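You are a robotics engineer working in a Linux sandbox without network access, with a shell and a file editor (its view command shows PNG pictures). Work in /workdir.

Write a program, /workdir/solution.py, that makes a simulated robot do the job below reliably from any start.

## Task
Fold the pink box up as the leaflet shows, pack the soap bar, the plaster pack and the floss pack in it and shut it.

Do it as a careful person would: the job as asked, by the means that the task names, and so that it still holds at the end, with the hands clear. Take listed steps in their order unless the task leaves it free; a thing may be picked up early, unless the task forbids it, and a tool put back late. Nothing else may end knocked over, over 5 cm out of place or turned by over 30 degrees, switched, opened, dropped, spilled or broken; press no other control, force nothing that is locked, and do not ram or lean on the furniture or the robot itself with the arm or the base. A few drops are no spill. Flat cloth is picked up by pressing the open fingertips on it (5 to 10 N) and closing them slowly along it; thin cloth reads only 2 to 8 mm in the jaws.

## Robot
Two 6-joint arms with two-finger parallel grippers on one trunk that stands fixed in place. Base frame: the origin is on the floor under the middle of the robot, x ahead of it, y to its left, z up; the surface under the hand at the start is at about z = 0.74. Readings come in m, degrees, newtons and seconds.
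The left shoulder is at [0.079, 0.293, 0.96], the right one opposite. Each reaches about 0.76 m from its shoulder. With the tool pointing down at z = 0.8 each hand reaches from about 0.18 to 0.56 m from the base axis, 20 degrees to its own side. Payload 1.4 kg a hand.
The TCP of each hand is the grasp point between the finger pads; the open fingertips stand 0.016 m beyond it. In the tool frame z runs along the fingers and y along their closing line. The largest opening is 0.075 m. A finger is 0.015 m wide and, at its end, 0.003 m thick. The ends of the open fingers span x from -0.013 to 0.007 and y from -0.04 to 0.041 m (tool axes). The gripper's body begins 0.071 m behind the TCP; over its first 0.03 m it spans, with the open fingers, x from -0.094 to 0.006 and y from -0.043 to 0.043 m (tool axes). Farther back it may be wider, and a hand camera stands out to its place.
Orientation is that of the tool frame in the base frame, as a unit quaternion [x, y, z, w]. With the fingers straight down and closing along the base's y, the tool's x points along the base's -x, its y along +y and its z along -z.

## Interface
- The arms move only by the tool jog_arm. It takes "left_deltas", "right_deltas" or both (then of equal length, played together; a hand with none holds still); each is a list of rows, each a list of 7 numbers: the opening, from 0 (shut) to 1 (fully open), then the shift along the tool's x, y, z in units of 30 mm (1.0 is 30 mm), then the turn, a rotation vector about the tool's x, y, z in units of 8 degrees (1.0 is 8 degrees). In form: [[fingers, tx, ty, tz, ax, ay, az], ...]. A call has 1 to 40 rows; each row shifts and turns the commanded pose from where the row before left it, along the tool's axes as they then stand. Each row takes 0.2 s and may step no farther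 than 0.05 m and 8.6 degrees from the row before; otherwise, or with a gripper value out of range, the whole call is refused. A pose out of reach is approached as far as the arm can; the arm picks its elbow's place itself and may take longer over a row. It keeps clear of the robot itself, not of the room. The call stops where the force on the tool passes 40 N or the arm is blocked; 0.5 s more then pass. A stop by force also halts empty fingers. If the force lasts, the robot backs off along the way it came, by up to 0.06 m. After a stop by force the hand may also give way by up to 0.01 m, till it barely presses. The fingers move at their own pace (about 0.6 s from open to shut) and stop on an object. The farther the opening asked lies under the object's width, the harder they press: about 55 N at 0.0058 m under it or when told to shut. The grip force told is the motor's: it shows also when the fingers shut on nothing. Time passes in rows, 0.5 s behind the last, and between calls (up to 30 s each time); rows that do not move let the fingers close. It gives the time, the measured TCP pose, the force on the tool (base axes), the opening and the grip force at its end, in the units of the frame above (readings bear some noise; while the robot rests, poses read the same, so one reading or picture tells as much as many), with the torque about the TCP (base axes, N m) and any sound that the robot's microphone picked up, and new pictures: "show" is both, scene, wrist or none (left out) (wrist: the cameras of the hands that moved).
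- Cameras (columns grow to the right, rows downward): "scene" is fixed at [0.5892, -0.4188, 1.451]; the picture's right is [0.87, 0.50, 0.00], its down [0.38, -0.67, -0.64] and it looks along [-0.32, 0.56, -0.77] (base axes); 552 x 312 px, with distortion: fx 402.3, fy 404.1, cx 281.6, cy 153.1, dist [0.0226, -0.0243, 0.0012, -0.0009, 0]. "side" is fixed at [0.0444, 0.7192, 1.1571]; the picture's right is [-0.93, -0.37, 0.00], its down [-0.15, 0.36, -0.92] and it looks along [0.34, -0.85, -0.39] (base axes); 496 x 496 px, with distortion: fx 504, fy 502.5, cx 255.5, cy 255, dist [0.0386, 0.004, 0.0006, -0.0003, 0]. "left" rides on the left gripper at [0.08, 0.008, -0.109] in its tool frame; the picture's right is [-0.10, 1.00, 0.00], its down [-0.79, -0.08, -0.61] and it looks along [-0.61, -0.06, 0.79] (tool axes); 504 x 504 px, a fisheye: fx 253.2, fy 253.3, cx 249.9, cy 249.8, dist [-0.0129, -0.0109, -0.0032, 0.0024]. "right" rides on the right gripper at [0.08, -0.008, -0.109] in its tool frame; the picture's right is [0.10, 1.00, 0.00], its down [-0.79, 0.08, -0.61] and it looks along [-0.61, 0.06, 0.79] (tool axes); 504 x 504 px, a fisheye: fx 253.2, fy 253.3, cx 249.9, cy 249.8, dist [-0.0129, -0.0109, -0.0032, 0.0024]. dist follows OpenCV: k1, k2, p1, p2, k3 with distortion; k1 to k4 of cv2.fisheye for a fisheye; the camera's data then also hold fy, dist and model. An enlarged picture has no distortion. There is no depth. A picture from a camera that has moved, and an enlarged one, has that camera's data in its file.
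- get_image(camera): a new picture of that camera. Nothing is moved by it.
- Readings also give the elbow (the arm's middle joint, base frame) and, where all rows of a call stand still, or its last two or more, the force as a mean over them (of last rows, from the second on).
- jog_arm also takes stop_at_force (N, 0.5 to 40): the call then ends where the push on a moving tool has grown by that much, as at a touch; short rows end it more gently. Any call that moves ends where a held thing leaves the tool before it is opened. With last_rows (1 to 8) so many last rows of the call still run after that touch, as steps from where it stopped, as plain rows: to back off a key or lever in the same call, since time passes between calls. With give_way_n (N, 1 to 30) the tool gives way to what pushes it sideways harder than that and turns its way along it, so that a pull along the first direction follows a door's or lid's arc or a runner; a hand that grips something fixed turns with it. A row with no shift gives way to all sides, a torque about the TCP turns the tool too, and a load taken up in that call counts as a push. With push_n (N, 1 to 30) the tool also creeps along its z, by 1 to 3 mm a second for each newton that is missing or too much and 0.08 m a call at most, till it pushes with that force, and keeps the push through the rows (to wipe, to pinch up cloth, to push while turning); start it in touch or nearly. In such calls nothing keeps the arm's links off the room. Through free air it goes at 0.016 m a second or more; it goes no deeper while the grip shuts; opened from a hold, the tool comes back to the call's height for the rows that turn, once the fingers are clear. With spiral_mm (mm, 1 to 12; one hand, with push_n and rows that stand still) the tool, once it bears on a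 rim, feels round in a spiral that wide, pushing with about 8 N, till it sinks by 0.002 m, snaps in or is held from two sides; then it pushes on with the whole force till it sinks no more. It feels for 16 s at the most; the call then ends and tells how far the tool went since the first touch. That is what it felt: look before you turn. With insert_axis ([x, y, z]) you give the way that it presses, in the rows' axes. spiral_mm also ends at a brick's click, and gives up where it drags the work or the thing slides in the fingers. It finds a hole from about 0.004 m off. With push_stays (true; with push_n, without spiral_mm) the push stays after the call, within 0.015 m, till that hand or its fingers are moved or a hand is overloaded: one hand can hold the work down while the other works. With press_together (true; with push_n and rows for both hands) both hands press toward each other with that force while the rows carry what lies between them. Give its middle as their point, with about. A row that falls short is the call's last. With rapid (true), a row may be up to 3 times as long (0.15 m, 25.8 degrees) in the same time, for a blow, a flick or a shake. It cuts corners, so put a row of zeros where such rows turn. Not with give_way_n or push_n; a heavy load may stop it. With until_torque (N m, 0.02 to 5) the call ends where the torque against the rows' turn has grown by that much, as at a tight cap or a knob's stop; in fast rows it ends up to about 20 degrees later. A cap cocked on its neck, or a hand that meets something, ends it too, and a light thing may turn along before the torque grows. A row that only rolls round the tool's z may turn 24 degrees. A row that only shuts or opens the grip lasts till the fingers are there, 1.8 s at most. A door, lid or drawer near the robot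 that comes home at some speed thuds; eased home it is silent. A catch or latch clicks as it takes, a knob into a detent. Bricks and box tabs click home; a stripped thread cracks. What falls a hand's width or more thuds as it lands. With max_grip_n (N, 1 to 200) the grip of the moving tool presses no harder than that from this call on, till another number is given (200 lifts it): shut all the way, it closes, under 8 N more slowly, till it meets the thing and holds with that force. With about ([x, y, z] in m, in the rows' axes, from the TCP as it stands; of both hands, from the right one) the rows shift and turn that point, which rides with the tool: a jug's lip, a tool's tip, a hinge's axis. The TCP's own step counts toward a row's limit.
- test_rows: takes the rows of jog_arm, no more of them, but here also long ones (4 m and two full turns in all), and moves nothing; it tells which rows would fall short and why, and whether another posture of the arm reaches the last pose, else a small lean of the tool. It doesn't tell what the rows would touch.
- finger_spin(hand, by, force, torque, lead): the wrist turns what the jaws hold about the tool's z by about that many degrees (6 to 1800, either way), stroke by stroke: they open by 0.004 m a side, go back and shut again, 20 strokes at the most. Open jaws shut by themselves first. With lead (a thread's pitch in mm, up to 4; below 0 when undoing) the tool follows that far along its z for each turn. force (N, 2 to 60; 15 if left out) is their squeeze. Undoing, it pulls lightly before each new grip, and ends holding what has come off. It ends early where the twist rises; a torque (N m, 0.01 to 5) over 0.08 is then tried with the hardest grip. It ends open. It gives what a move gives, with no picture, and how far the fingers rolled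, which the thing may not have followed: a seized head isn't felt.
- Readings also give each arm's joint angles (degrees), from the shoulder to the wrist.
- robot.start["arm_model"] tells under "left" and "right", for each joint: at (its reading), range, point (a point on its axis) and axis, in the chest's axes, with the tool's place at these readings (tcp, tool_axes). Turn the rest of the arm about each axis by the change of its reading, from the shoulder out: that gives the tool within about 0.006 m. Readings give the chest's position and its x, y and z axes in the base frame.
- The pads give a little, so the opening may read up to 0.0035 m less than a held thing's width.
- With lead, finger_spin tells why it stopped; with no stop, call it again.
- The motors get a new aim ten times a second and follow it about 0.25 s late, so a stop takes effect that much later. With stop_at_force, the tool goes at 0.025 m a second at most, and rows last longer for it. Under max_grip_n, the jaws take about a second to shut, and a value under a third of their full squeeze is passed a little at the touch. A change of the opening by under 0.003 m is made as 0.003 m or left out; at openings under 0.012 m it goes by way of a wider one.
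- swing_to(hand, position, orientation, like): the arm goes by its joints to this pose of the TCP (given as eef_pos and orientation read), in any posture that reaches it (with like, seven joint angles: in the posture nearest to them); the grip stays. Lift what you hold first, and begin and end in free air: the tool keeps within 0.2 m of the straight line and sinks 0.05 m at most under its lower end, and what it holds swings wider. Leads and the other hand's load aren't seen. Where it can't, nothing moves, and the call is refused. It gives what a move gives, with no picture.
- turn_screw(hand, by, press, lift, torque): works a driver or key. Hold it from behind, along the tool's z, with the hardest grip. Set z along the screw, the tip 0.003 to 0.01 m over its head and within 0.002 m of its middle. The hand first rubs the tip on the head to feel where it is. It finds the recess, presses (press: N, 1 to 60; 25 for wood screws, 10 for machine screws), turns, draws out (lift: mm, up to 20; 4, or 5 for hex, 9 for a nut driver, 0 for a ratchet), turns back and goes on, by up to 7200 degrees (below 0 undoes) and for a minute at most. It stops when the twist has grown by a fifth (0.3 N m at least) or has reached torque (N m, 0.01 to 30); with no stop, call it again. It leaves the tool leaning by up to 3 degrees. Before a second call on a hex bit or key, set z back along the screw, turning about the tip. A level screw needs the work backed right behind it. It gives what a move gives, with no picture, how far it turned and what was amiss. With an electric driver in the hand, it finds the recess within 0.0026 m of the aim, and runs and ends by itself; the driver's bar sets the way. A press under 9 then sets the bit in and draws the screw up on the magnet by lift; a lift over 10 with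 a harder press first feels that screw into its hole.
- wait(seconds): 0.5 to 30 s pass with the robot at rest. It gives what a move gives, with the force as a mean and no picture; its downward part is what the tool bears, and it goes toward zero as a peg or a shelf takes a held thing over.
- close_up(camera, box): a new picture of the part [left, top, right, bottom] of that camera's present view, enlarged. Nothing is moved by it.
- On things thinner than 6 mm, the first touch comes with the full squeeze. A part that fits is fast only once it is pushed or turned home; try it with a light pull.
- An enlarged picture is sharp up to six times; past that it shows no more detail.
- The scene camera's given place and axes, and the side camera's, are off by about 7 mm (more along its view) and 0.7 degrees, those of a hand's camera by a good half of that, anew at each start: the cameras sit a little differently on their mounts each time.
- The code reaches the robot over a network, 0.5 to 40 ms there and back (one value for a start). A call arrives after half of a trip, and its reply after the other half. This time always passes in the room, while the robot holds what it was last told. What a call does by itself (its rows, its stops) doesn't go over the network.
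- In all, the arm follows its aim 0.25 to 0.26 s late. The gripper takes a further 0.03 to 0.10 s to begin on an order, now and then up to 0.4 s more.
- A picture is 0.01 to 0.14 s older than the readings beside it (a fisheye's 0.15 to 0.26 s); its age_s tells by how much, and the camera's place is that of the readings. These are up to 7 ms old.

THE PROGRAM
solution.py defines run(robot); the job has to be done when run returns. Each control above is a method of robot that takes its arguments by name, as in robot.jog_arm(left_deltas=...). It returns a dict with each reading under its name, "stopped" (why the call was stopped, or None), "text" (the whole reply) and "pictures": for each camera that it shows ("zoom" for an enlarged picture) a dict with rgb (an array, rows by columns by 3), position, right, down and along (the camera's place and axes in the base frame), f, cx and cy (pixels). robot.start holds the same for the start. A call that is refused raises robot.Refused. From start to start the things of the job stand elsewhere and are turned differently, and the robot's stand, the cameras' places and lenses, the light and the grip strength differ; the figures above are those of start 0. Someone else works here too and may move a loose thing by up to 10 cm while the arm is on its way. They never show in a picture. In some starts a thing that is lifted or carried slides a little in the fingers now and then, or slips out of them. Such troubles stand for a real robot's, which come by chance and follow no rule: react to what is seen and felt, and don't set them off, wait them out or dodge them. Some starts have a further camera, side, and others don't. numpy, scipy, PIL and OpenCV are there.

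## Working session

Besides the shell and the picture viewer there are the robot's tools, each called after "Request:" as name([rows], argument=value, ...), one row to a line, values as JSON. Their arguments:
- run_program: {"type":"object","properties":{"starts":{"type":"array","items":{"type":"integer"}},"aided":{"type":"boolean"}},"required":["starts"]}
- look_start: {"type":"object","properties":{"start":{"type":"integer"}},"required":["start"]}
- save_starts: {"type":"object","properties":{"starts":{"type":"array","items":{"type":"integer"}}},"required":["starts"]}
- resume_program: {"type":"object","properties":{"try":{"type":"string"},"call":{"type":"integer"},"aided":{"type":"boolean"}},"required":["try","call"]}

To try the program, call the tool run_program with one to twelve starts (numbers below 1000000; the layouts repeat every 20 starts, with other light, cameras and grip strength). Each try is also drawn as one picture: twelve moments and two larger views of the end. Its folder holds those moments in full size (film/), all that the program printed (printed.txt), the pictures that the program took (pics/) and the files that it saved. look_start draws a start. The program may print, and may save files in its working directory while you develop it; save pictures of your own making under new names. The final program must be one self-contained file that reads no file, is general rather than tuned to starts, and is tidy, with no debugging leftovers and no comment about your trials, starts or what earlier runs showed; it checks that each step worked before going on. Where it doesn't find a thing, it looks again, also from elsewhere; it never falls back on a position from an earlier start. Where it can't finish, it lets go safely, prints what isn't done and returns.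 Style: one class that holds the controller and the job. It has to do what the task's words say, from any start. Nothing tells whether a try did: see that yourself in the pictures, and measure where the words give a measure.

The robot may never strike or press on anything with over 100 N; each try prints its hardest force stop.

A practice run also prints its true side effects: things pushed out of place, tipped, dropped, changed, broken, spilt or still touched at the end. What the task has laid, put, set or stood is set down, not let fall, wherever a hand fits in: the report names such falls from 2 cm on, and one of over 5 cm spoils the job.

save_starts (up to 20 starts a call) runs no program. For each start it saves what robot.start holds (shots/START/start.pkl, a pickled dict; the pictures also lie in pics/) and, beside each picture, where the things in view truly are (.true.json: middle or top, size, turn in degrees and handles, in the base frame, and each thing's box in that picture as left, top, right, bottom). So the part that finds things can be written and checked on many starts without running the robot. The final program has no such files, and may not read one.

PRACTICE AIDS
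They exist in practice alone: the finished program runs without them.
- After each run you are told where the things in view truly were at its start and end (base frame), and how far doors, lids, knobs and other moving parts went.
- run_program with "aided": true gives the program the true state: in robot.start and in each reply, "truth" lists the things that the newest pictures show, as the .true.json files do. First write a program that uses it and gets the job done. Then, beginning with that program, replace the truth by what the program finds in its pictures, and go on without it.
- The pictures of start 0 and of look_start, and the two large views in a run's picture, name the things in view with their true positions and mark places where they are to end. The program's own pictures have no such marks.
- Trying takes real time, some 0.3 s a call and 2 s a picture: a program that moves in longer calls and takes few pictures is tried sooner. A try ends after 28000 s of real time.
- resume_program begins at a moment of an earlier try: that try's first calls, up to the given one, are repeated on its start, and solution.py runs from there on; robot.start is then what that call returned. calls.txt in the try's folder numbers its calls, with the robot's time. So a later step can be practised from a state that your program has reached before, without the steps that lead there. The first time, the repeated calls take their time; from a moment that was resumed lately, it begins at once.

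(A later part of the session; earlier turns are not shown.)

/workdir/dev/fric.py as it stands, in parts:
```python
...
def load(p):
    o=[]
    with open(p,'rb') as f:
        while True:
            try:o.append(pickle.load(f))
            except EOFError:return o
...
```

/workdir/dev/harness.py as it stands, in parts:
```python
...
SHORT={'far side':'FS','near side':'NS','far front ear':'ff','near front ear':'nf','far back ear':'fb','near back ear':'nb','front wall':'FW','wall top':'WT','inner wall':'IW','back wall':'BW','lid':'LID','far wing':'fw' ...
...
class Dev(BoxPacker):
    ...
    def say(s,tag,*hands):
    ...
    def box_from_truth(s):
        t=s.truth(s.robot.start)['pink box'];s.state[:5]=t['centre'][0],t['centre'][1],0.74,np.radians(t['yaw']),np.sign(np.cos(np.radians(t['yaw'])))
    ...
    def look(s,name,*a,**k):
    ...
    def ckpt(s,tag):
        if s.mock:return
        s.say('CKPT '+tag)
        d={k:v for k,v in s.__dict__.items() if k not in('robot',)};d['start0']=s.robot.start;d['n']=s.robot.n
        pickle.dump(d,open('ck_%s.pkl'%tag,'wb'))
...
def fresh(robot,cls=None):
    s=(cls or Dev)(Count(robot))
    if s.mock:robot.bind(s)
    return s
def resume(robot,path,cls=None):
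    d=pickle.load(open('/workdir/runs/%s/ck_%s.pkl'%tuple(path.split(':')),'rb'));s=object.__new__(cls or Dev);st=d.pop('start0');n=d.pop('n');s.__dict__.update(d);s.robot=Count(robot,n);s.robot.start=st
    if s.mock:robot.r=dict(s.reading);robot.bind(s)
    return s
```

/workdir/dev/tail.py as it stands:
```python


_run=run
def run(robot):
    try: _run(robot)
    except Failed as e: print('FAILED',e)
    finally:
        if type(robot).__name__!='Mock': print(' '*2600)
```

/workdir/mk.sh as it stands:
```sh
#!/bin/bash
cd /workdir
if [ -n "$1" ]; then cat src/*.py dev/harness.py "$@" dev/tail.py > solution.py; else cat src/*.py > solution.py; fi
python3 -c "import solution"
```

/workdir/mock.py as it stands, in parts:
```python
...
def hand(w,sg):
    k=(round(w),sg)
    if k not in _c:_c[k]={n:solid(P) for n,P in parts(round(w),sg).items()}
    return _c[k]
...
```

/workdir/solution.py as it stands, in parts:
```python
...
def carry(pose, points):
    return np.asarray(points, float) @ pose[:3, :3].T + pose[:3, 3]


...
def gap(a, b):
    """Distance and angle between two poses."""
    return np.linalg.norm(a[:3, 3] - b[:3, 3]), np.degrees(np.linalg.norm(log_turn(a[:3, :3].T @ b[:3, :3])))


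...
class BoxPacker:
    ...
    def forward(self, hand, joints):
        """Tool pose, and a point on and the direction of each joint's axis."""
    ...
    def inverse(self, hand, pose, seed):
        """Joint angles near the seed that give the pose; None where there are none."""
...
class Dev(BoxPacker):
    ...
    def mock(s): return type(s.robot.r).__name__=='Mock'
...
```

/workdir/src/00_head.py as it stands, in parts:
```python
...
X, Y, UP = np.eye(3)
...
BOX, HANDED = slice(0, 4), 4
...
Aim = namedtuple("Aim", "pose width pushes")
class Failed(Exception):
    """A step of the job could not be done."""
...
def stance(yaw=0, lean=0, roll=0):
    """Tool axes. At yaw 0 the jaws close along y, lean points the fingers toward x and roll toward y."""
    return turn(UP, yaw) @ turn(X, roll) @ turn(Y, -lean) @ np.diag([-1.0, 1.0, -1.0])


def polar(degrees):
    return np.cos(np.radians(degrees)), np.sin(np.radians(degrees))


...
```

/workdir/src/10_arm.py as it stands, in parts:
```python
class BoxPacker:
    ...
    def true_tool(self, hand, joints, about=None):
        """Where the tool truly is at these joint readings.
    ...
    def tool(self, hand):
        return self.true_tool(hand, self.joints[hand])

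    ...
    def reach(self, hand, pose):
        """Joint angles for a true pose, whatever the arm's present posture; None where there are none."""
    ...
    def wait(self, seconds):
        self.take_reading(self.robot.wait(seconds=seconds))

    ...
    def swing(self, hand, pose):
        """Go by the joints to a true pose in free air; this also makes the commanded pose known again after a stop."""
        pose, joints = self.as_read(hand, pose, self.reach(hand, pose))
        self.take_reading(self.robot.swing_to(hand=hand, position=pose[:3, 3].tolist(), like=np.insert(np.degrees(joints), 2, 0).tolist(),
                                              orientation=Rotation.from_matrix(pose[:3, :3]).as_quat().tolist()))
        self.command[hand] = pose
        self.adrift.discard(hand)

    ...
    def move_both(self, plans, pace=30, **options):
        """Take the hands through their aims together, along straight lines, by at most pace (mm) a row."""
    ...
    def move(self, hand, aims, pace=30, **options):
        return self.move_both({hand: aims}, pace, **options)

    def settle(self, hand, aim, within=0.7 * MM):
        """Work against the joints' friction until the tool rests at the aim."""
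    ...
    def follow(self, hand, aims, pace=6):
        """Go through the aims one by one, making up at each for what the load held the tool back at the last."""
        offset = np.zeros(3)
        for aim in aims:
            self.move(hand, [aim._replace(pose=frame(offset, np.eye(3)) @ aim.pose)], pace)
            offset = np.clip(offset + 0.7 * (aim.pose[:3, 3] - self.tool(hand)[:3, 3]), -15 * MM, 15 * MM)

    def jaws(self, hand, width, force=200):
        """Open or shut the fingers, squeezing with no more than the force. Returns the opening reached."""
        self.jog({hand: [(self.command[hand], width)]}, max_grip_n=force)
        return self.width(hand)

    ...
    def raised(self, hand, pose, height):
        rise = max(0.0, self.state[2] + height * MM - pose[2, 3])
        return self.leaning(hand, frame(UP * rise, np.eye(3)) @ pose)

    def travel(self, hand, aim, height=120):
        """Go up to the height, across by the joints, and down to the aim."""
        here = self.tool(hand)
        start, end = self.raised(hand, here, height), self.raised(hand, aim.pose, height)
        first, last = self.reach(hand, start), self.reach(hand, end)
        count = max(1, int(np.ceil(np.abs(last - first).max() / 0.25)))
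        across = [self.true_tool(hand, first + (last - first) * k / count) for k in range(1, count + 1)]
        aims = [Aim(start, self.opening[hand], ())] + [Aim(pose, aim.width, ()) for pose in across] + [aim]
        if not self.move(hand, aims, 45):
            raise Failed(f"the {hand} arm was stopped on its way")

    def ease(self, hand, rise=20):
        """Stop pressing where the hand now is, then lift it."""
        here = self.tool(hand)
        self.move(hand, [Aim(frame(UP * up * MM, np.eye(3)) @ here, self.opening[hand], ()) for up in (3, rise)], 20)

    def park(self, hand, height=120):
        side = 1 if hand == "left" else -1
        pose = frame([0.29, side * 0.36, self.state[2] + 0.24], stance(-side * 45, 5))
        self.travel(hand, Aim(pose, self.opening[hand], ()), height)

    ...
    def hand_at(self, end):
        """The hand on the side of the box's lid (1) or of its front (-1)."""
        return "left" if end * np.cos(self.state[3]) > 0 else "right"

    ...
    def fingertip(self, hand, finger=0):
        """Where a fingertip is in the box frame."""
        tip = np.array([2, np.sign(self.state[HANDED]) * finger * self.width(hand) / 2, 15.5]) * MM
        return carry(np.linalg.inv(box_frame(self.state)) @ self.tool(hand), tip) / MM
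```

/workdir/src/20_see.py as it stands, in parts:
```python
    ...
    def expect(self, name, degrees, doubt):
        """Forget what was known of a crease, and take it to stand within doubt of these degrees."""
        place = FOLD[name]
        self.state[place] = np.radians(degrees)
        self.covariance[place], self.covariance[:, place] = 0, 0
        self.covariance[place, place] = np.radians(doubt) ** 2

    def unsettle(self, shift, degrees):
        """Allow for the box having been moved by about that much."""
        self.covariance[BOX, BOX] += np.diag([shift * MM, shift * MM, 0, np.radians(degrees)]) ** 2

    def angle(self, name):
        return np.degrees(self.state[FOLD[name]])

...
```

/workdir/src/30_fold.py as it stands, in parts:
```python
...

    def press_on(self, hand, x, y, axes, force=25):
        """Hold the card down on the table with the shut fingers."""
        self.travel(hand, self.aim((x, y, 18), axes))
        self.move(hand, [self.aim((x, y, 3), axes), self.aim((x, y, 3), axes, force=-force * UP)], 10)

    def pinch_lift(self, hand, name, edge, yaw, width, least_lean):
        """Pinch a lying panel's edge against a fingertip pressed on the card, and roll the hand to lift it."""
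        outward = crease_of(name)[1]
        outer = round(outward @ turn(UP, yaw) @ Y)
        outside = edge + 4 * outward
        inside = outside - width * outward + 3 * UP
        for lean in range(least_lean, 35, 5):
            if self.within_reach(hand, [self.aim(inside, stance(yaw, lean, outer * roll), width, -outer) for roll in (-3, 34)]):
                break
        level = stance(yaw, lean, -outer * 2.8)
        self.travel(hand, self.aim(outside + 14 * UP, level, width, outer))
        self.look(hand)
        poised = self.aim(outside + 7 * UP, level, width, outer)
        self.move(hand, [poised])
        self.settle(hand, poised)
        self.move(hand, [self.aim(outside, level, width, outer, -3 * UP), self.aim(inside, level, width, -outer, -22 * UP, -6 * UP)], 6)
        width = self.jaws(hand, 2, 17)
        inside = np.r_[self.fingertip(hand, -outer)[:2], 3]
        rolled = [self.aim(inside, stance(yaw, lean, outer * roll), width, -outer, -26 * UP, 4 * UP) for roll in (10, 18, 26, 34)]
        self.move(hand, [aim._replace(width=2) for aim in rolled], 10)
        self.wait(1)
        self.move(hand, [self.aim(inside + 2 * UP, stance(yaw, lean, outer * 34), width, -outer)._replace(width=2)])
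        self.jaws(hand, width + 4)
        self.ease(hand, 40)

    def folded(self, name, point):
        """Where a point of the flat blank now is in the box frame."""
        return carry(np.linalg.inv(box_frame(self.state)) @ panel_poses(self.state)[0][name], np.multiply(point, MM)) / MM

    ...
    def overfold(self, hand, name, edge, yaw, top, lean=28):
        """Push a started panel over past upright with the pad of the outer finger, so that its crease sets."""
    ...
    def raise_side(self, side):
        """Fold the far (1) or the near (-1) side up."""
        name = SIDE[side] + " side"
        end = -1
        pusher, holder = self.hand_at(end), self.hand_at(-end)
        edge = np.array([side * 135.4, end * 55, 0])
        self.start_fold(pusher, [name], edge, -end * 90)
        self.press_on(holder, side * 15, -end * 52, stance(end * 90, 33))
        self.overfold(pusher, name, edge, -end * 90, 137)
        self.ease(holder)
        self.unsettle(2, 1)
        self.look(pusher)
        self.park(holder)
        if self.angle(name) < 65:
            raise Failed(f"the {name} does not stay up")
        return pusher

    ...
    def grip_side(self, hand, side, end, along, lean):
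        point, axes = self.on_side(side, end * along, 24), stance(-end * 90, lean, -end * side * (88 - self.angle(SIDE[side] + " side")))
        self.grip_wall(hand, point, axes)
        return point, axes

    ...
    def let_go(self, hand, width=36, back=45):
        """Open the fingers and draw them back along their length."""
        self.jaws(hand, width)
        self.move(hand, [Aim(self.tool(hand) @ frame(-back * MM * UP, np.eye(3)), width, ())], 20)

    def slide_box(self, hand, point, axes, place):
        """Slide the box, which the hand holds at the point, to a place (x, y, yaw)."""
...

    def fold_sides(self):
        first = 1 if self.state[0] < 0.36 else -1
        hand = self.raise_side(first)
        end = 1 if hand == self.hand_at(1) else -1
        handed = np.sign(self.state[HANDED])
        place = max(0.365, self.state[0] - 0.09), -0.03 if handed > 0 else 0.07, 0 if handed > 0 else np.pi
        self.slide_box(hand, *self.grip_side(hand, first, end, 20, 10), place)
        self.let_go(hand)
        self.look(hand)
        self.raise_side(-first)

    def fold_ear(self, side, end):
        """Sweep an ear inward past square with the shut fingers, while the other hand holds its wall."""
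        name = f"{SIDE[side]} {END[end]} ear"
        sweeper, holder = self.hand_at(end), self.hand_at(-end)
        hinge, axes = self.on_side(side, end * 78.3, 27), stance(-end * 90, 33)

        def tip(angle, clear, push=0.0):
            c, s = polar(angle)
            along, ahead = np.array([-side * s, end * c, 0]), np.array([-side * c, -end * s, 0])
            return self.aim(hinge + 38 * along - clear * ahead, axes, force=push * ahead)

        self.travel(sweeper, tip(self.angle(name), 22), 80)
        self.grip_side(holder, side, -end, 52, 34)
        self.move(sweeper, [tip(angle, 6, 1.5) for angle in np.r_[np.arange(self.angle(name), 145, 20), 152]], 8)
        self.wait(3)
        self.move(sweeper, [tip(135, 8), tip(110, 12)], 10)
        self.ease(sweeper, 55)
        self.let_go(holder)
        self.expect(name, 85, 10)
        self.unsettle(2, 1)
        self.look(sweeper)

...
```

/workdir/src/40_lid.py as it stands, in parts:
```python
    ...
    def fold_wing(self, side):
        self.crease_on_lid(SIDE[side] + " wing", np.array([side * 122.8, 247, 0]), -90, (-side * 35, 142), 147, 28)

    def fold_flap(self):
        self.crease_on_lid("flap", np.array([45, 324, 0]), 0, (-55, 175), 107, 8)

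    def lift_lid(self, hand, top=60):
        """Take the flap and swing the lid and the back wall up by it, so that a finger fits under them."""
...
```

```bash
cd /workdir
cat > dev/blk.py <<'E'
import pickle,glob,numpy as np,sys
sys.path.insert(0,'/workdir')
import solution as S, mock
np.set_printoptions(precision=1,suppress=True,linewidth=200)
s=mock.job(9)
def logs(p):
    f=open(p,'rb')
    while True:
        try:yield pickle.load(f)
        except EOFError:return
rows=[]
for p in sorted(glob.glob('runs/*/jogs.pkl')):
    for d in logs(p):
        r=d['reading']
        for h,st in d['steps'].items():
            q=np.radians(r[h+'_joint angles'])[S.JOINTS];k=len(st)-1
            blocked='blocked' in (r['stopped'] or '')
            if r['stopped']:
                if not blocked:continue
                import re;k=int(re.search(r'row (\d+)',r['stopped']).group(1))-1
            if not d['ok'] and not blocked:continue
            c=st[min(k,len(st)-1)][0];qc=s.inverse(h,c,q)
            if qc is None:continue
            dist,ang=S.gap(c,s.forward(h,q)[0])
            rows.append((blocked,p[5:8],d['n'],d['who'],dist*1000,ang,np.degrees(qc-q),k,len(st)))
for r in rows:
    if r[0]:print(*r[:4],'%.0f %.1f'%r[4:6],*r[6:])
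ok=[r for r in rows if not r[0]]
for key in (lambda r:-r[4],lambda r:-r[5],lambda r:-abs(r[6]).max()):
    print()
    for r in sorted(ok,key=key)[:6]:print(*r[:4],'%.0f %.1f'%r[4:6],*r[6:])
for d in logs('runs/044_start9/jogs.pkl'):
    if d['n']==302:
        for i,(c,w) in enumerate(d['steps']['left']):
            T=c.copy();T[:3,3]*=1000
            o={n:np.maximum.reduce([p[:,0]-170,800-p[:,2],p[:,2]-853]).min() for n,(p0,_) in mock.hand(w,1).items() for p in [S.carry(T,p0)]}
            n=min(o,key=o.get);print(i+1,T[:3,3],n,round(o[n]),np.degrees(s.inverse('left',c,d['q0']['left'])))
E
python3 dev/blk.py; grep -h "would meet" runs/044_start9/printed.txt | cut -c100-600
```

```text
True 036 218 run 94 8.8 [-0.6 12.   4.6 -8.7  0.7  2.3] 1 2
True 043 236 pinch_lift 132 25.7 [ 0.3  5.9  3.2 14.9 -9.6  4.7] 11 12
True 044 248 press_on 175 29.5 [-0.2 10.3  5.8 13.   5.4 -0.3] 18 19

False 043 244 press_on 155 25.5 [-0.3  9.5  5.4 10.   6.  -0.4] 18 19
False 042 246 press_on 154 25.4 [-0.3  9.6  5.2  9.8  6.4 -0.1] 18 19
False 041 246 press_on 154 25.4 [-0.3  9.7  5.  10.1  6.2 -0.1] 18 19
False 044 341 press_on 146 23.3 [ 0.1  9.5  5.6  7.8  4.8 -0.3] 18 19
False 044 278 press_on 141 24.0 [-0.3  9.7  4.1  9.9  4.2 -0.1] 17 18
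False 033 39 press_on 128 22.3 [-0.3  8.1  4.6  8.7  5.9  0.2] 15 16

False 043 244 press_on 155 25.5 [-0.3  9.5  5.4 10.   6.  -0.4] 18 19
False 041 246 press_on 154 25.4 [-0.3  9.7  5.  10.1  6.2 -0.1] 18 19
False 042 246 press_on 154 25.4 [-0.3  9.6  5.2  9.8  6.4 -0.1] 18 19
False 044 278 press_on 141 24.0 [-0.3  9.7  4.1  9.9  4.2 -0.1] 17 18
False 044 270 pinch_lift 124 23.4 [ 0.1  5.4  3.7 13.1 -7.8  3. ] 12 13
False 044 341 press_on 146 23.3 [ 0.1  9.5  5.6  7.8  4.8 -0.3] 18 19

False 034 214 run 95 14.5 [ -1.3   7.1   1.8 -22.3   5.7   0.4] 1 2
False 034 215 jaws 94 14.6 [ -1.3   7.    1.9 -22.1   6.2   0.7] 0 1
False 034 213 run 84 11.6 [ -1.3   6.7   1.5 -19.    4.5   0.5] 2 3
False 044 318 pinch_lift 66 13.2 [ -0.1   3.5   1.7 -17.   -1.4  -3.3] 12 13
False 044 333 pinch_lift 66 13.5 [ -0.3   3.2   1.6 -16.9  -2.   -3.3] 11 12
False 033 31 pinch_lift 75 9.7 [ -0.1   5.7   1.9 -15.8   0.7  -3.2] 11 12
1 [260.1 194.8 759.9] root-1 26 [ 37.2  16.  145.2  14.7  90.  -58.7]
2 [259.  193.6 754.6] root-1 25 [ 37.4  17.1 145.5  13.2  89.7 -58.5]
3 [253.7 193.8 752.3] root-1 21 [ 37.4  17.5 145.8  13.3  88.6 -58.3]
4 [248.3 194.  749.9] root-1 18 [ 37.4  17.9 146.1  13.5  87.6 -58.2]
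5 [243.  194.2 747.6] root-1 14 [ 37.4  18.2 146.4  13.6  86.5 -58.1]
6 [237.6 194.3 745.3] root-1 10 [ 37.4  18.7 146.7  13.7  85.5 -58. ]
7 [232.2 194.5 742.9] root-1 6 [ 37.4  19.1 147.   13.8  84.4 -57.9]
8 [226.9 194.7 740.6] root-1 2 [ 37.4  19.6 147.2  13.8  83.4 -57.8]
9 [221.5 194.9 738.3] root-1 -1 [ 37.4  20.1 147.5  13.8  82.4 -57.7]
10 [216.2 195.  736. ] root-1 -5 [ 37.4  20.7 147.8  13.7  81.3 -57.7]
11 [210.8 195.2 733.6] root-1 -7 [ 37.4  21.3 148.1  13.6  80.3 -57.7]
0 nf90 fb88 nb88 FW90 WT79 IW100 fw87 FL40 left hand out of reach, approached as far as the arm can: row 11 (row 11: the arm would meet the robot's body; short by 0.006 m and 1.0 degrees)
```

```bash
cd /workdir && cat dev/top.py && python3 dev/top.py 0 3 7 12 14 1 10 13
```

```text
import sys,pickle,numpy as np,cv2
sys.path.insert(0,'/workdir')
import solution as S
def top(p,z=0.74,res=0.002):
    xs=np.arange(0.85,0.05,-res);ys=np.arange(0.6,-0.6,-res);X,Y=np.meshgrid(xs,ys,indexing='ij')
    P=np.stack([X,Y,0*X+z],-1);c=S.given_camera(p);u=S.project(p,c,P).astype(np.float32)
    im=cv2.remap(p['rgb'],u[...,0],u[...,1],cv2.INTER_LINEAR);im[((P-c[:3,3])@c[:3,2])<0.02]=0
    for x in np.arange(0.1,0.85,0.1):r=int((0.85-x)/res);im[r,::4]=(0,255,255);cv2.putText(im,'%.1f'%x,(0,r),0,0.35,(255,255,0))
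    for y in np.arange(-0.5,0.6,0.1):r=int((0.6-y)/res);im[::4,r]=(0,255,255)
    im[::2,int(0.6/res)]=(255,0,0)
    return im
if __name__=='__main__':
    ims=[]
    for n in sys.argv[1:]:
        st=pickle.load(open(f'/workdir/shots/{n}/start.pkl','rb'));im=top(st['pictures']['scene']);cv2.putText(im,n,(30,20),0,0.7,(255,255,0),2);ims.append(im)
    while len(ims)%3:ims.append(ims[0]*0)
    cv2.imwrite('/workdir/pics/m.png',np.vstack([np.hstack(ims[i:i+3]) for i in range(0,len(ims),3)])[...,::-1])
```

View /workdir/pics/m.png

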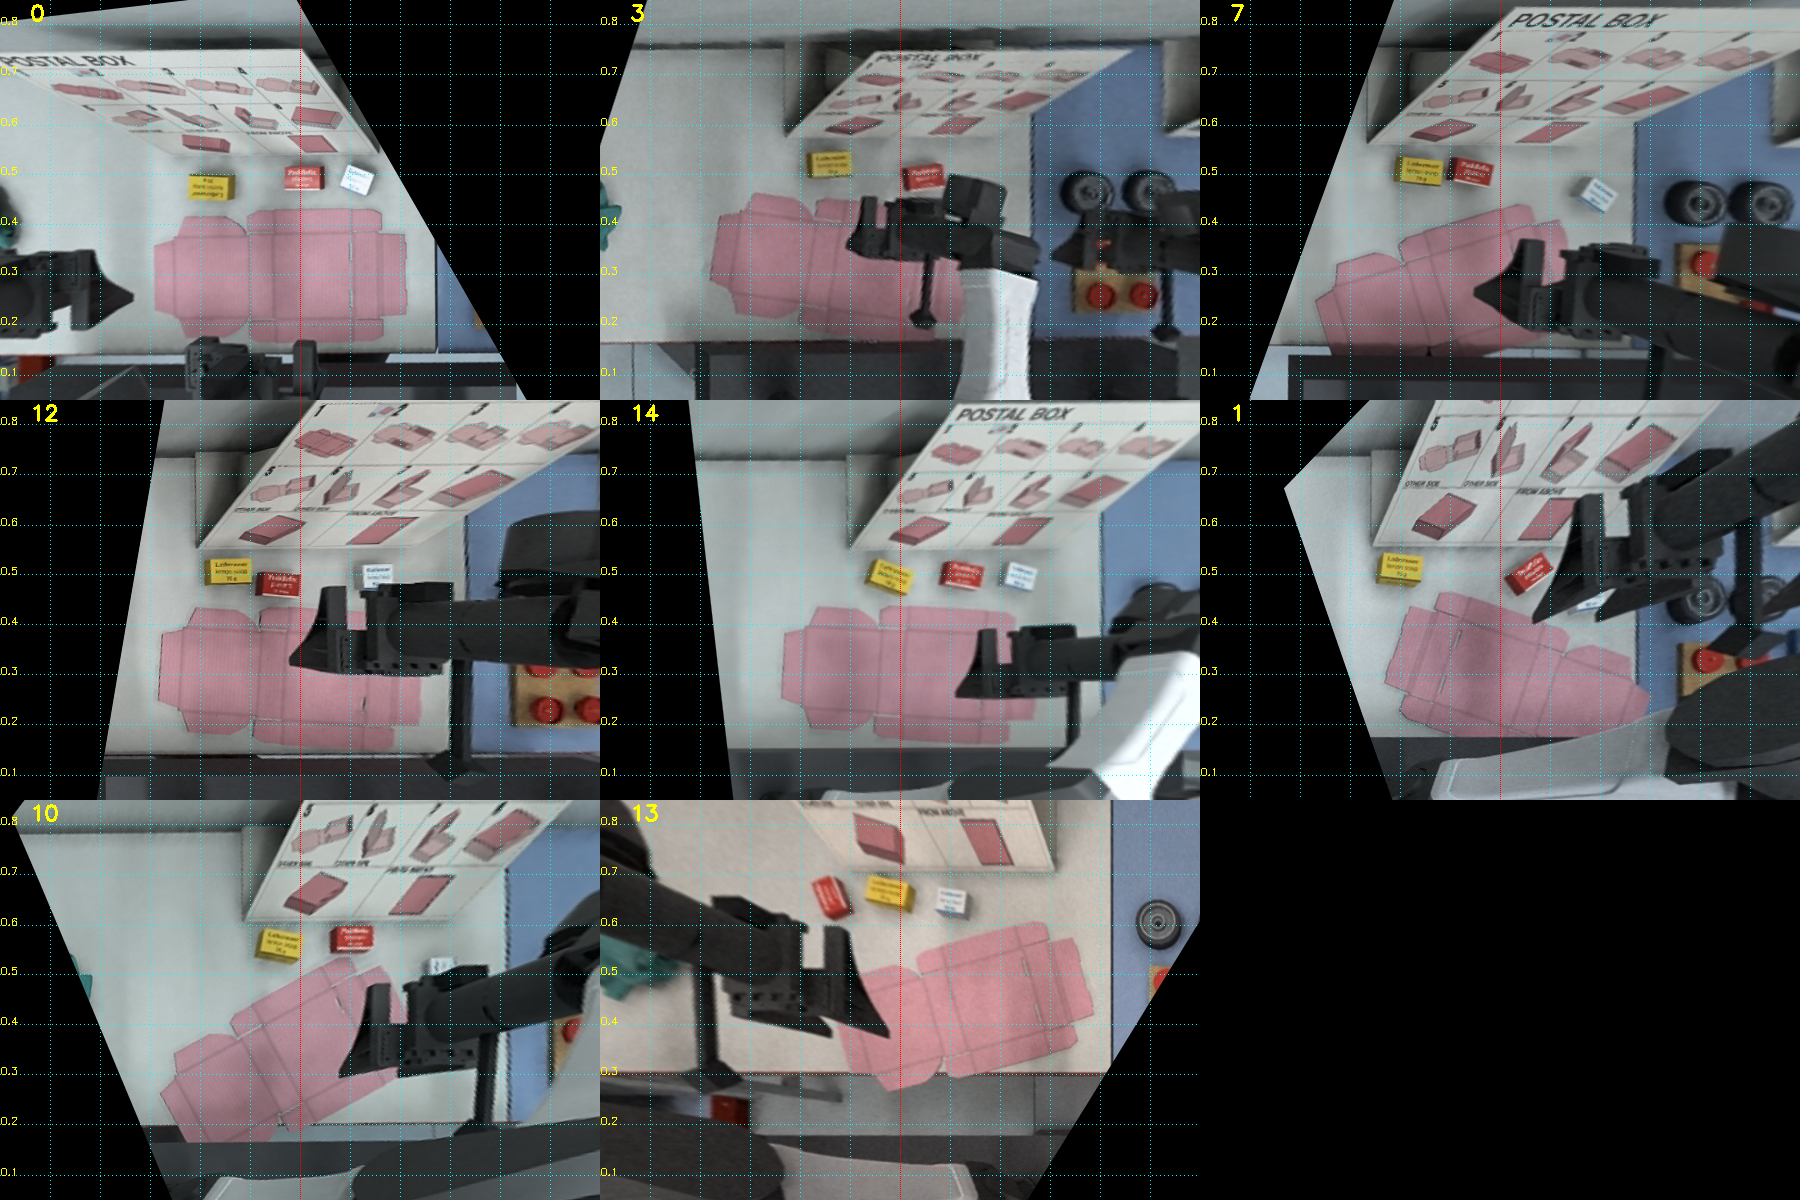

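```bash
cd /workdir
python3 - <<'E'
p='src/10_arm.py';s=open(p).read()
old=s[s.index('    def travel(self'):s.index('    def ease(self')]
new='''    def travel(self, hand, aim, height=120):
        """Go up to the height, across by the joints, and down to the aim."""
        start, end = self.raised(hand, self.tool(hand), height), self.raised(hand, aim.pose, height)
        if hand in self.adrift:
            self.move(hand, [Aim(start, self.opening[hand], ())], 45)
            self.swing(hand, start)
        first, last = self.reach(hand, start), self.reach(hand, end)
        count = max(1, int(np.ceil(np.abs(last - first).max() / 0.25)))
        across = [self.true_tool(hand, first + (last - first) * k / count) for k in range(1, count + 1)]
        aims = [Aim(start, self.opening[hand], ())] + [Aim(pose, aim.width, ()) for pose in across] + [aim]
        if not self.move(hand, aims, 45):
            raise Failed(f"the {hand} arm was stopped on its way")

'''
s=s.replace(old,new);open(p,'w').write(s)
p='src/30_fold.py';s=open(p).read()
old=s[s.index('    def press_on('):s.index('    def pinch_lift(')]
new='''    def press_on(self, hand, x, y, axes, force=21):
        """Hold the card down on the table with the shut fingers."""
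        for share in (1, 0.75):
            self.travel(hand, self.aim((x, y, 18), axes))
            if self.move(hand, [self.aim((x, y, 3), axes), self.aim((x, y, 3), axes, force=-share * force * UP)], 10):
                return
        raise Failed(f"the {hand} hand cannot hold the card down")

'''
s=s.replace(old,new)
old=s[s.index('        self.move(hand, [self.aim(outside, level, width, outer, -3 * UP)'):s.index('    def folded(')]
new='''        down = 0.15 * X * (outward[0] < 0) - UP
        if self.move(hand, [self.aim(outside, level, width, outer, -3 * UP), self.aim(inside, level, width, -outer, 20 * down, -6 * UP)], 6):
            width = self.jaws(hand, 2, 17)
            inside = np.r_[self.fingertip(hand, -outer)[:2], 3]
            rolled = [self.aim(inside, stance(yaw, lean, outer * roll), width, -outer, 24 * down, 4 * UP) for roll in (10, 18, 26, 34)]
            if hand not in self.adrift and self.move(hand, [aim._replace(width=2) for aim in rolled], 10):
                self.wait(1)
                self.move(hand, [self.aim(inside + 2 * UP, stance(yaw, lean, outer * 34), width, -outer)._replace(width=2)])
        self.jaws(hand, width + 4)
        self.ease(hand, 40)

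'''
s=s.replace(old,new)
s=s.replace("self.overfold(pusher, name, edge, -end * 90, 137)","self.overfold(pusher, name, edge, -end * 90, 136)")
old=s[s.index('    def fold_sides('):s.index('    def fold_ear(')]
new='''    def shift_box(self, side, x, y):
        """Take the box by a side and slide it to a place, square to the robot; y counts toward its lid."""
        hand, handed = self.hand_at(-1), np.sign(self.state[HANDED])
        self.slide_box(hand, *self.grip_side(hand, side, -1, 10, 10), (x, handed * y, 0 if handed > 0 else np.pi))
        self.let_go(hand)
        self.look(hand)
        return hand

    def fold_sides(self):
        first = 1 if self.state[0] < 0.36 else -1
        self.raise_side(first)
        self.shift_box(first, max(0.365, self.state[0] - 0.09), -0.03)
        self.raise_side(-first)

'''
s=s.replace(old,new)
open(p,'w').write(s)
p='src/40_lid.py';s=open(p).read()
s+='''
    def fold_lid(self):
        self.park(self.shift_box(1, 0.36, -0.09))
        self.fold_flap()
        self.fold_wing(1)
        self.park(self.hand_at(1))
        self.park(self.shift_box(1, 0.38, -0.09))
        self.fold_wing(-1)

    def behind_wall(self, angle, roll, width=0, push=0.0):
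        """Aim that sets the lower fingertip against the outside of the back wall when that stands at the angle."""
        c, s = polar(angle)
        point = np.array([0, 81.6 + 41 * c + 3 * s, 1.5 + 41 * s - 3 * c])
        return self.aim(point, stance(0, 10, roll), width, 1, push * np.array([0, -s, 0.5 * c]))

    def raise_back(self):
        """Stand the back wall up, with the lid on it, while the other hand holds the base down."""
        lifter, holder = self.hand_at(1), self.hand_at(-1)
        self.press_on(holder, 0, 0, stance(90, 33), 16)
        self.lift_lid(lifter)
        scoop = stance(0, 10, -54)
        self.travel(lifter, self.aim((0, 345, 45), scoop), 150)
        self.move(lifter, [self.aim((0, y, z), scoop) for y, z in ((290, 17), (200, 17), (135, 22))], 12)
        self.follow(lifter, [self.behind_wall(angle, -56, 0, 4.5) for angle in (50, 62, 74, 86, 95, 95)])
        self.wait(5)
        self.move(lifter, [self.behind_wall(angle, -56) for angle in (85, 60)] + [self.aim((0, y, z), scoop) for y, z in ((150, 30), (320, 60))], 15)
        self.expect("back wall", 46, 6)
        self.expect("lid", 0, 6)
        self.ease(holder, 70)
        self.unsettle(2, 1)
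        self.look(holder)

    def on_flap(self, lid, flap, clear=0.0):
        """A point outside the flap, and the way into it there, with the lid that far above level."""
        c, s = polar(flap - lid)
        inward = np.array([0, s, -c])
        hinge = np.array([0, 81.6, 50.5]) + 152.9 * np.array([0, -1, 1]) * np.r_[0, polar(lid)]
        return hinge + 25 * np.array([0, -c, -s]) - (2.5 + clear) * inward, inward

    def shut(self):
        """Bring the lid over with its wings inside the sides, tuck the flap in and press the lid home."""
        closer, tucker = self.hand_at(1), self.hand_at(-1)
        cradle = stance(0, 10, 40)
        self.travel(tucker, self.aim((0, -80, 66), cradle, 10, 1))
        self.settle(tucker, self.aim((0, -79, 58), cradle, 10, 1))
        self.move(tucker, [self.aim((0, -78, 52), cradle, 10, 1, force) for force in (-2 * UP, -13 * UP)], 8)

        def over(roll, push):
            aim = self.behind_wall(90, roll, 60, push)
            c, s = polar(-roll)
            upper = self.aim((0, 84.6 - 60 * c, 42.5 + 60 * s), stance(), force=2.5 * np.array([0, -s, -c]))
            return aim._replace(pushes=aim.pushes + upper.pushes)

        self.travel(closer, self.aim((0, 320, 60), stance(0, 10, -58), 60, 1), 200)
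        self.move(closer, [self.aim((0, y, z), stance(0, 10, roll), 60, 1) for y, z, roll in ((215, 36, -62), (125, 34, -68))], 12)
        self.follow(closer, [self.behind_wall(65, -68, 60, 3), self.behind_wall(78, -68, 60, 4)] + [over(roll, 4) for roll in (-68, -68, -60, -52, -44, -38)])
        self.move(closer, [over(-38, 0)], 6)
        self.ease(tucker, 5)
        tuck, flap = stance(0, 10, 55), self.angle("flap")
        self.move(tucker, [self.aim((0, -110, 62), cradle, 10, 1), self.aim((0, -120, 100), tuck)])
        self.move(closer, [over(-30, 0)], 6)
        self.say("pre", closer); self.ckpt("preflap")
        point, inward = self.on_flap(22, flap, 8)
        self.move(tucker, [self.aim(point, tuck)])
        self.settle(tucker, self.aim(point, tuck))
        for lid, flap, push in ((22, 70, 1.5), (21, 82, 3.5), (20, 94, 5), (19, 103, 6), (15, 103, 6), (11, 101, 5.5)):
            point, inward = self.on_flap(lid, flap)
            self.move_both({tucker: [self.aim(point, tuck, force=push * inward)], closer: [over(-lid - 8, push - 1)]}, 5)
        self.move_both({tucker: [self.aim(point + (0, -10, 4), tuck)], closer: [over(-17, 0)]}, 5)
        self.move(closer, [over(-8, 0)], 5)
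        self.ease(closer, 60)
'''
open(p,'w').write(s)
E
cat > dev/m.py <<'E'
def run(robot):
    s=fresh(robot);s.box_from_truth();s.state[[0,1,3]]=.365,-.035,0
    for k in SHORT:
        if 'ear' in k or 'side' in k or k in('front wall','wall top','inner wall'):s.expect(k,90,1)
    s.folded=lambda *a:np.array([0,0,20])
    s.park('left');s.park('right');s.fold_lid();s.park('left');s.shift_box(1,.365,-.04);s.raise_back();s.shut()
E
./mk.sh dev/m.py && python3 mock.py 9
```

```text
start 9
  near: t=34 press_on: hands / leftroot-1 15
  near: t=82 overfold: hands / leftroot-1 14
  near: t=142 crease_on_lid: hands / rightbody 14
  near: t=91 park: hands / leftmid-1 25
  near: t=113 jaws: near wing / leftmid1 2
  near: t=186 raise_back: lid / leftmotor -29
  near: t=198 raise_back: far wing / leftroot1 -2
  near: t=187 raise_back: flap / leftmotor -30
  near: t=187 raise_back: near wing / leftstalk -6
  near: t=218 shut: lid / leftmotor -30
  near: t=218 shut: flap / leftmotor -29
  near: t=213 shut: far wing / leftroot-1 -2
  near: t=218 shut: near wing / leftstalk -5
  mock time 235
```

```bash
cd /workdir && cat > dev/a2.py <<'E'
def run(robot):
    s=resume(robot,'041_start9:front');s.verbose=1;s.finger=1;s.adrift={'right'}
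    s.fold_lid();s.park('left');s.shift_box(1,.365,-.04);s.ckpt('lid');s.verbose=2
    s.raise_back();s.ckpt('back');s.shut();s.wait(5);s.say('end')
E
./mk.sh dev/a2.py
```

```text
(no output)
```

Request:
resume_program(try="041_start9", call=229, aided=true)

```text
start 9: the program ran to its end; ended at 721 s after 182 calls; force stops 0; side effects: postbox lid is still touched; picture: runs/045_start9/film.png
truly, at the start (base frame, m): pink box middle [0.413, -0.05, 0.741], turned 0.0 degrees; soap bar middle [0.602, 0.194, 0.75], turned -98.0 degrees; pink box inside top [0.413, -0.048, 0.743], turned 0.0 degrees; plaster pack middle [0.596, 0.064, 0.749], turned -96.0 degrees; floss pack middle [0.607, -0.034, 0.749], turned -93.0 degrees; pink box left lid wing middle [0.312, 0.16, 0.741], turned to 0.0 degrees (shut 90.0, open 0.0); pink box left side middle [0.302, -0.05, 0.741], turned to 0.0 degrees (shut 90.0, open 0.0); pink box lid middle [0.413, 0.157, 0.741], turned to 0.0 degrees (shut 90.0, open 0.0); pink box left front ear middle [0.302, -0.158, 0.741], turned to -0.0 degrees (shut 90.0, open 0.0); pink box lid flap middle [0.412, 0.254, 0.741], turned to 0.0 degrees (shut 90.0, open 0.0); pink box front wall middle [0.413, -0.156, 0.741], turned to -0.0 degrees (shut 90.0, open 0.0); pink box back wall middle [0.413, 0.056, 0.741], turned to -0.0 degrees (shut 90.0, open 0.0); pink box left back ear middle [0.302, 0.056, 0.741], turned to 0.0 degrees (shut 90.0, open 0.0); pink box wall top middle [0.413, -0.184, 0.741], turned to -0.0 degrees (shut 90.0, open 0.0); pink box inner wall middle [0.413, -0.212, 0.741], turned to 0.0 degrees (shut 90.0, open 0.0); pink box right lid wing middle [0.513, 0.161, 0.741], turned to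 0.0 degrees (shut 90.0, open 0.0)
truly, at the end (base frame, m): pink box middle [0.363, -0.187, 0.741], turned -5.0 degrees; soap bar middle [0.602, 0.194, 0.75], turned -98.0 degrees; pink box inside top [0.363, -0.185, 0.743], turned -5.0 degrees; plaster pack middle [0.596, 0.064, 0.749], turned -96.0 degrees; floss pack middle [0.607, -0.034, 0.749], turned -93.0 degrees; pink box lid middle [0.374, -0.057, 0.855], turned to 22.4 degrees (shut 90.0, open 0.0); pink box back wall middle [0.371, -0.091, 0.761], turned to 52.8 degrees (shut 90.0, open 0.0); pink box left back ear middle [0.31, -0.104, 0.767], turned to 90.0 degrees (shut 90.0, open 0.0); pink box right back ear middle [0.428, -0.114, 0.765], turned to 90.0 degrees (shut 90.0, open 0.0); pink box left side middle [0.276, -0.179, 0.766], turned to 88.7 degrees (shut 90.0, open 0.0); pink box left lid wing middle [0.288, -0.067, 0.862], turned to 82.3 degrees (shut 90.0, open 0.0); pink box right side middle [0.448, -0.194, 0.766], turned to 91.5 degrees (shut 90.0, open 0.0); pink box lid flap middle [0.375, -0.051, 0.943], turned to 58.2 degrees (shut 90.0, open 0.0); pink box wall top middle [0.356, -0.265, 0.791], turned to 79.0 degrees (shut 90.0, open 0.0); pink box inner wall middle [0.356, -0.261, 0.768], turned to 100.0 degrees (shut 90.0, open 0.0); pink box front wall middle [0.356, -0.268, 0.766], turned to 89.5 degrees (shut 90.0, open 0.0)
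truly, parts that move: pink box left lid wing turns from 90 (shut) to 0 (open) degrees: 0 at the start, 0 to 141.3 on the way, 82.3 at the end; pink box left side turns from 90 (shut) to 0 (open) degrees: 0 at the start, 0 to 88.8 on the way, 88.7 at the end; pink box lid turns from 90 (shut) to 0 (open) degrees: 0 at the start, -0.6 to 49.4 on the way, 22.4 at the end; pink box left front ear turns from 90 (shut) to 0 (open) degrees: -0 at the start, -0 to 89.6 on the way, 89.6 at the end; pink box lid flap turns from 90 (shut) to 0 (open) degrees: 0 at the start, 0 to 102.3 on the way, 58.2 at the end; pink box front wall turns from 90 (shut) to 0 (open) degrees: -0 at the start, -0 to 90.2 on the way, 89.5 at the end; pink box back wall turns from 90 (shut) to 0 (open) degrees: -0 at the start, -0.1 to 90.5 on the way, 52.8 at the end; pink box left back ear turns from 90 (shut) to 0 (open) degrees: 0 at the start, 0 to 90 on the way, 90 at the end
```

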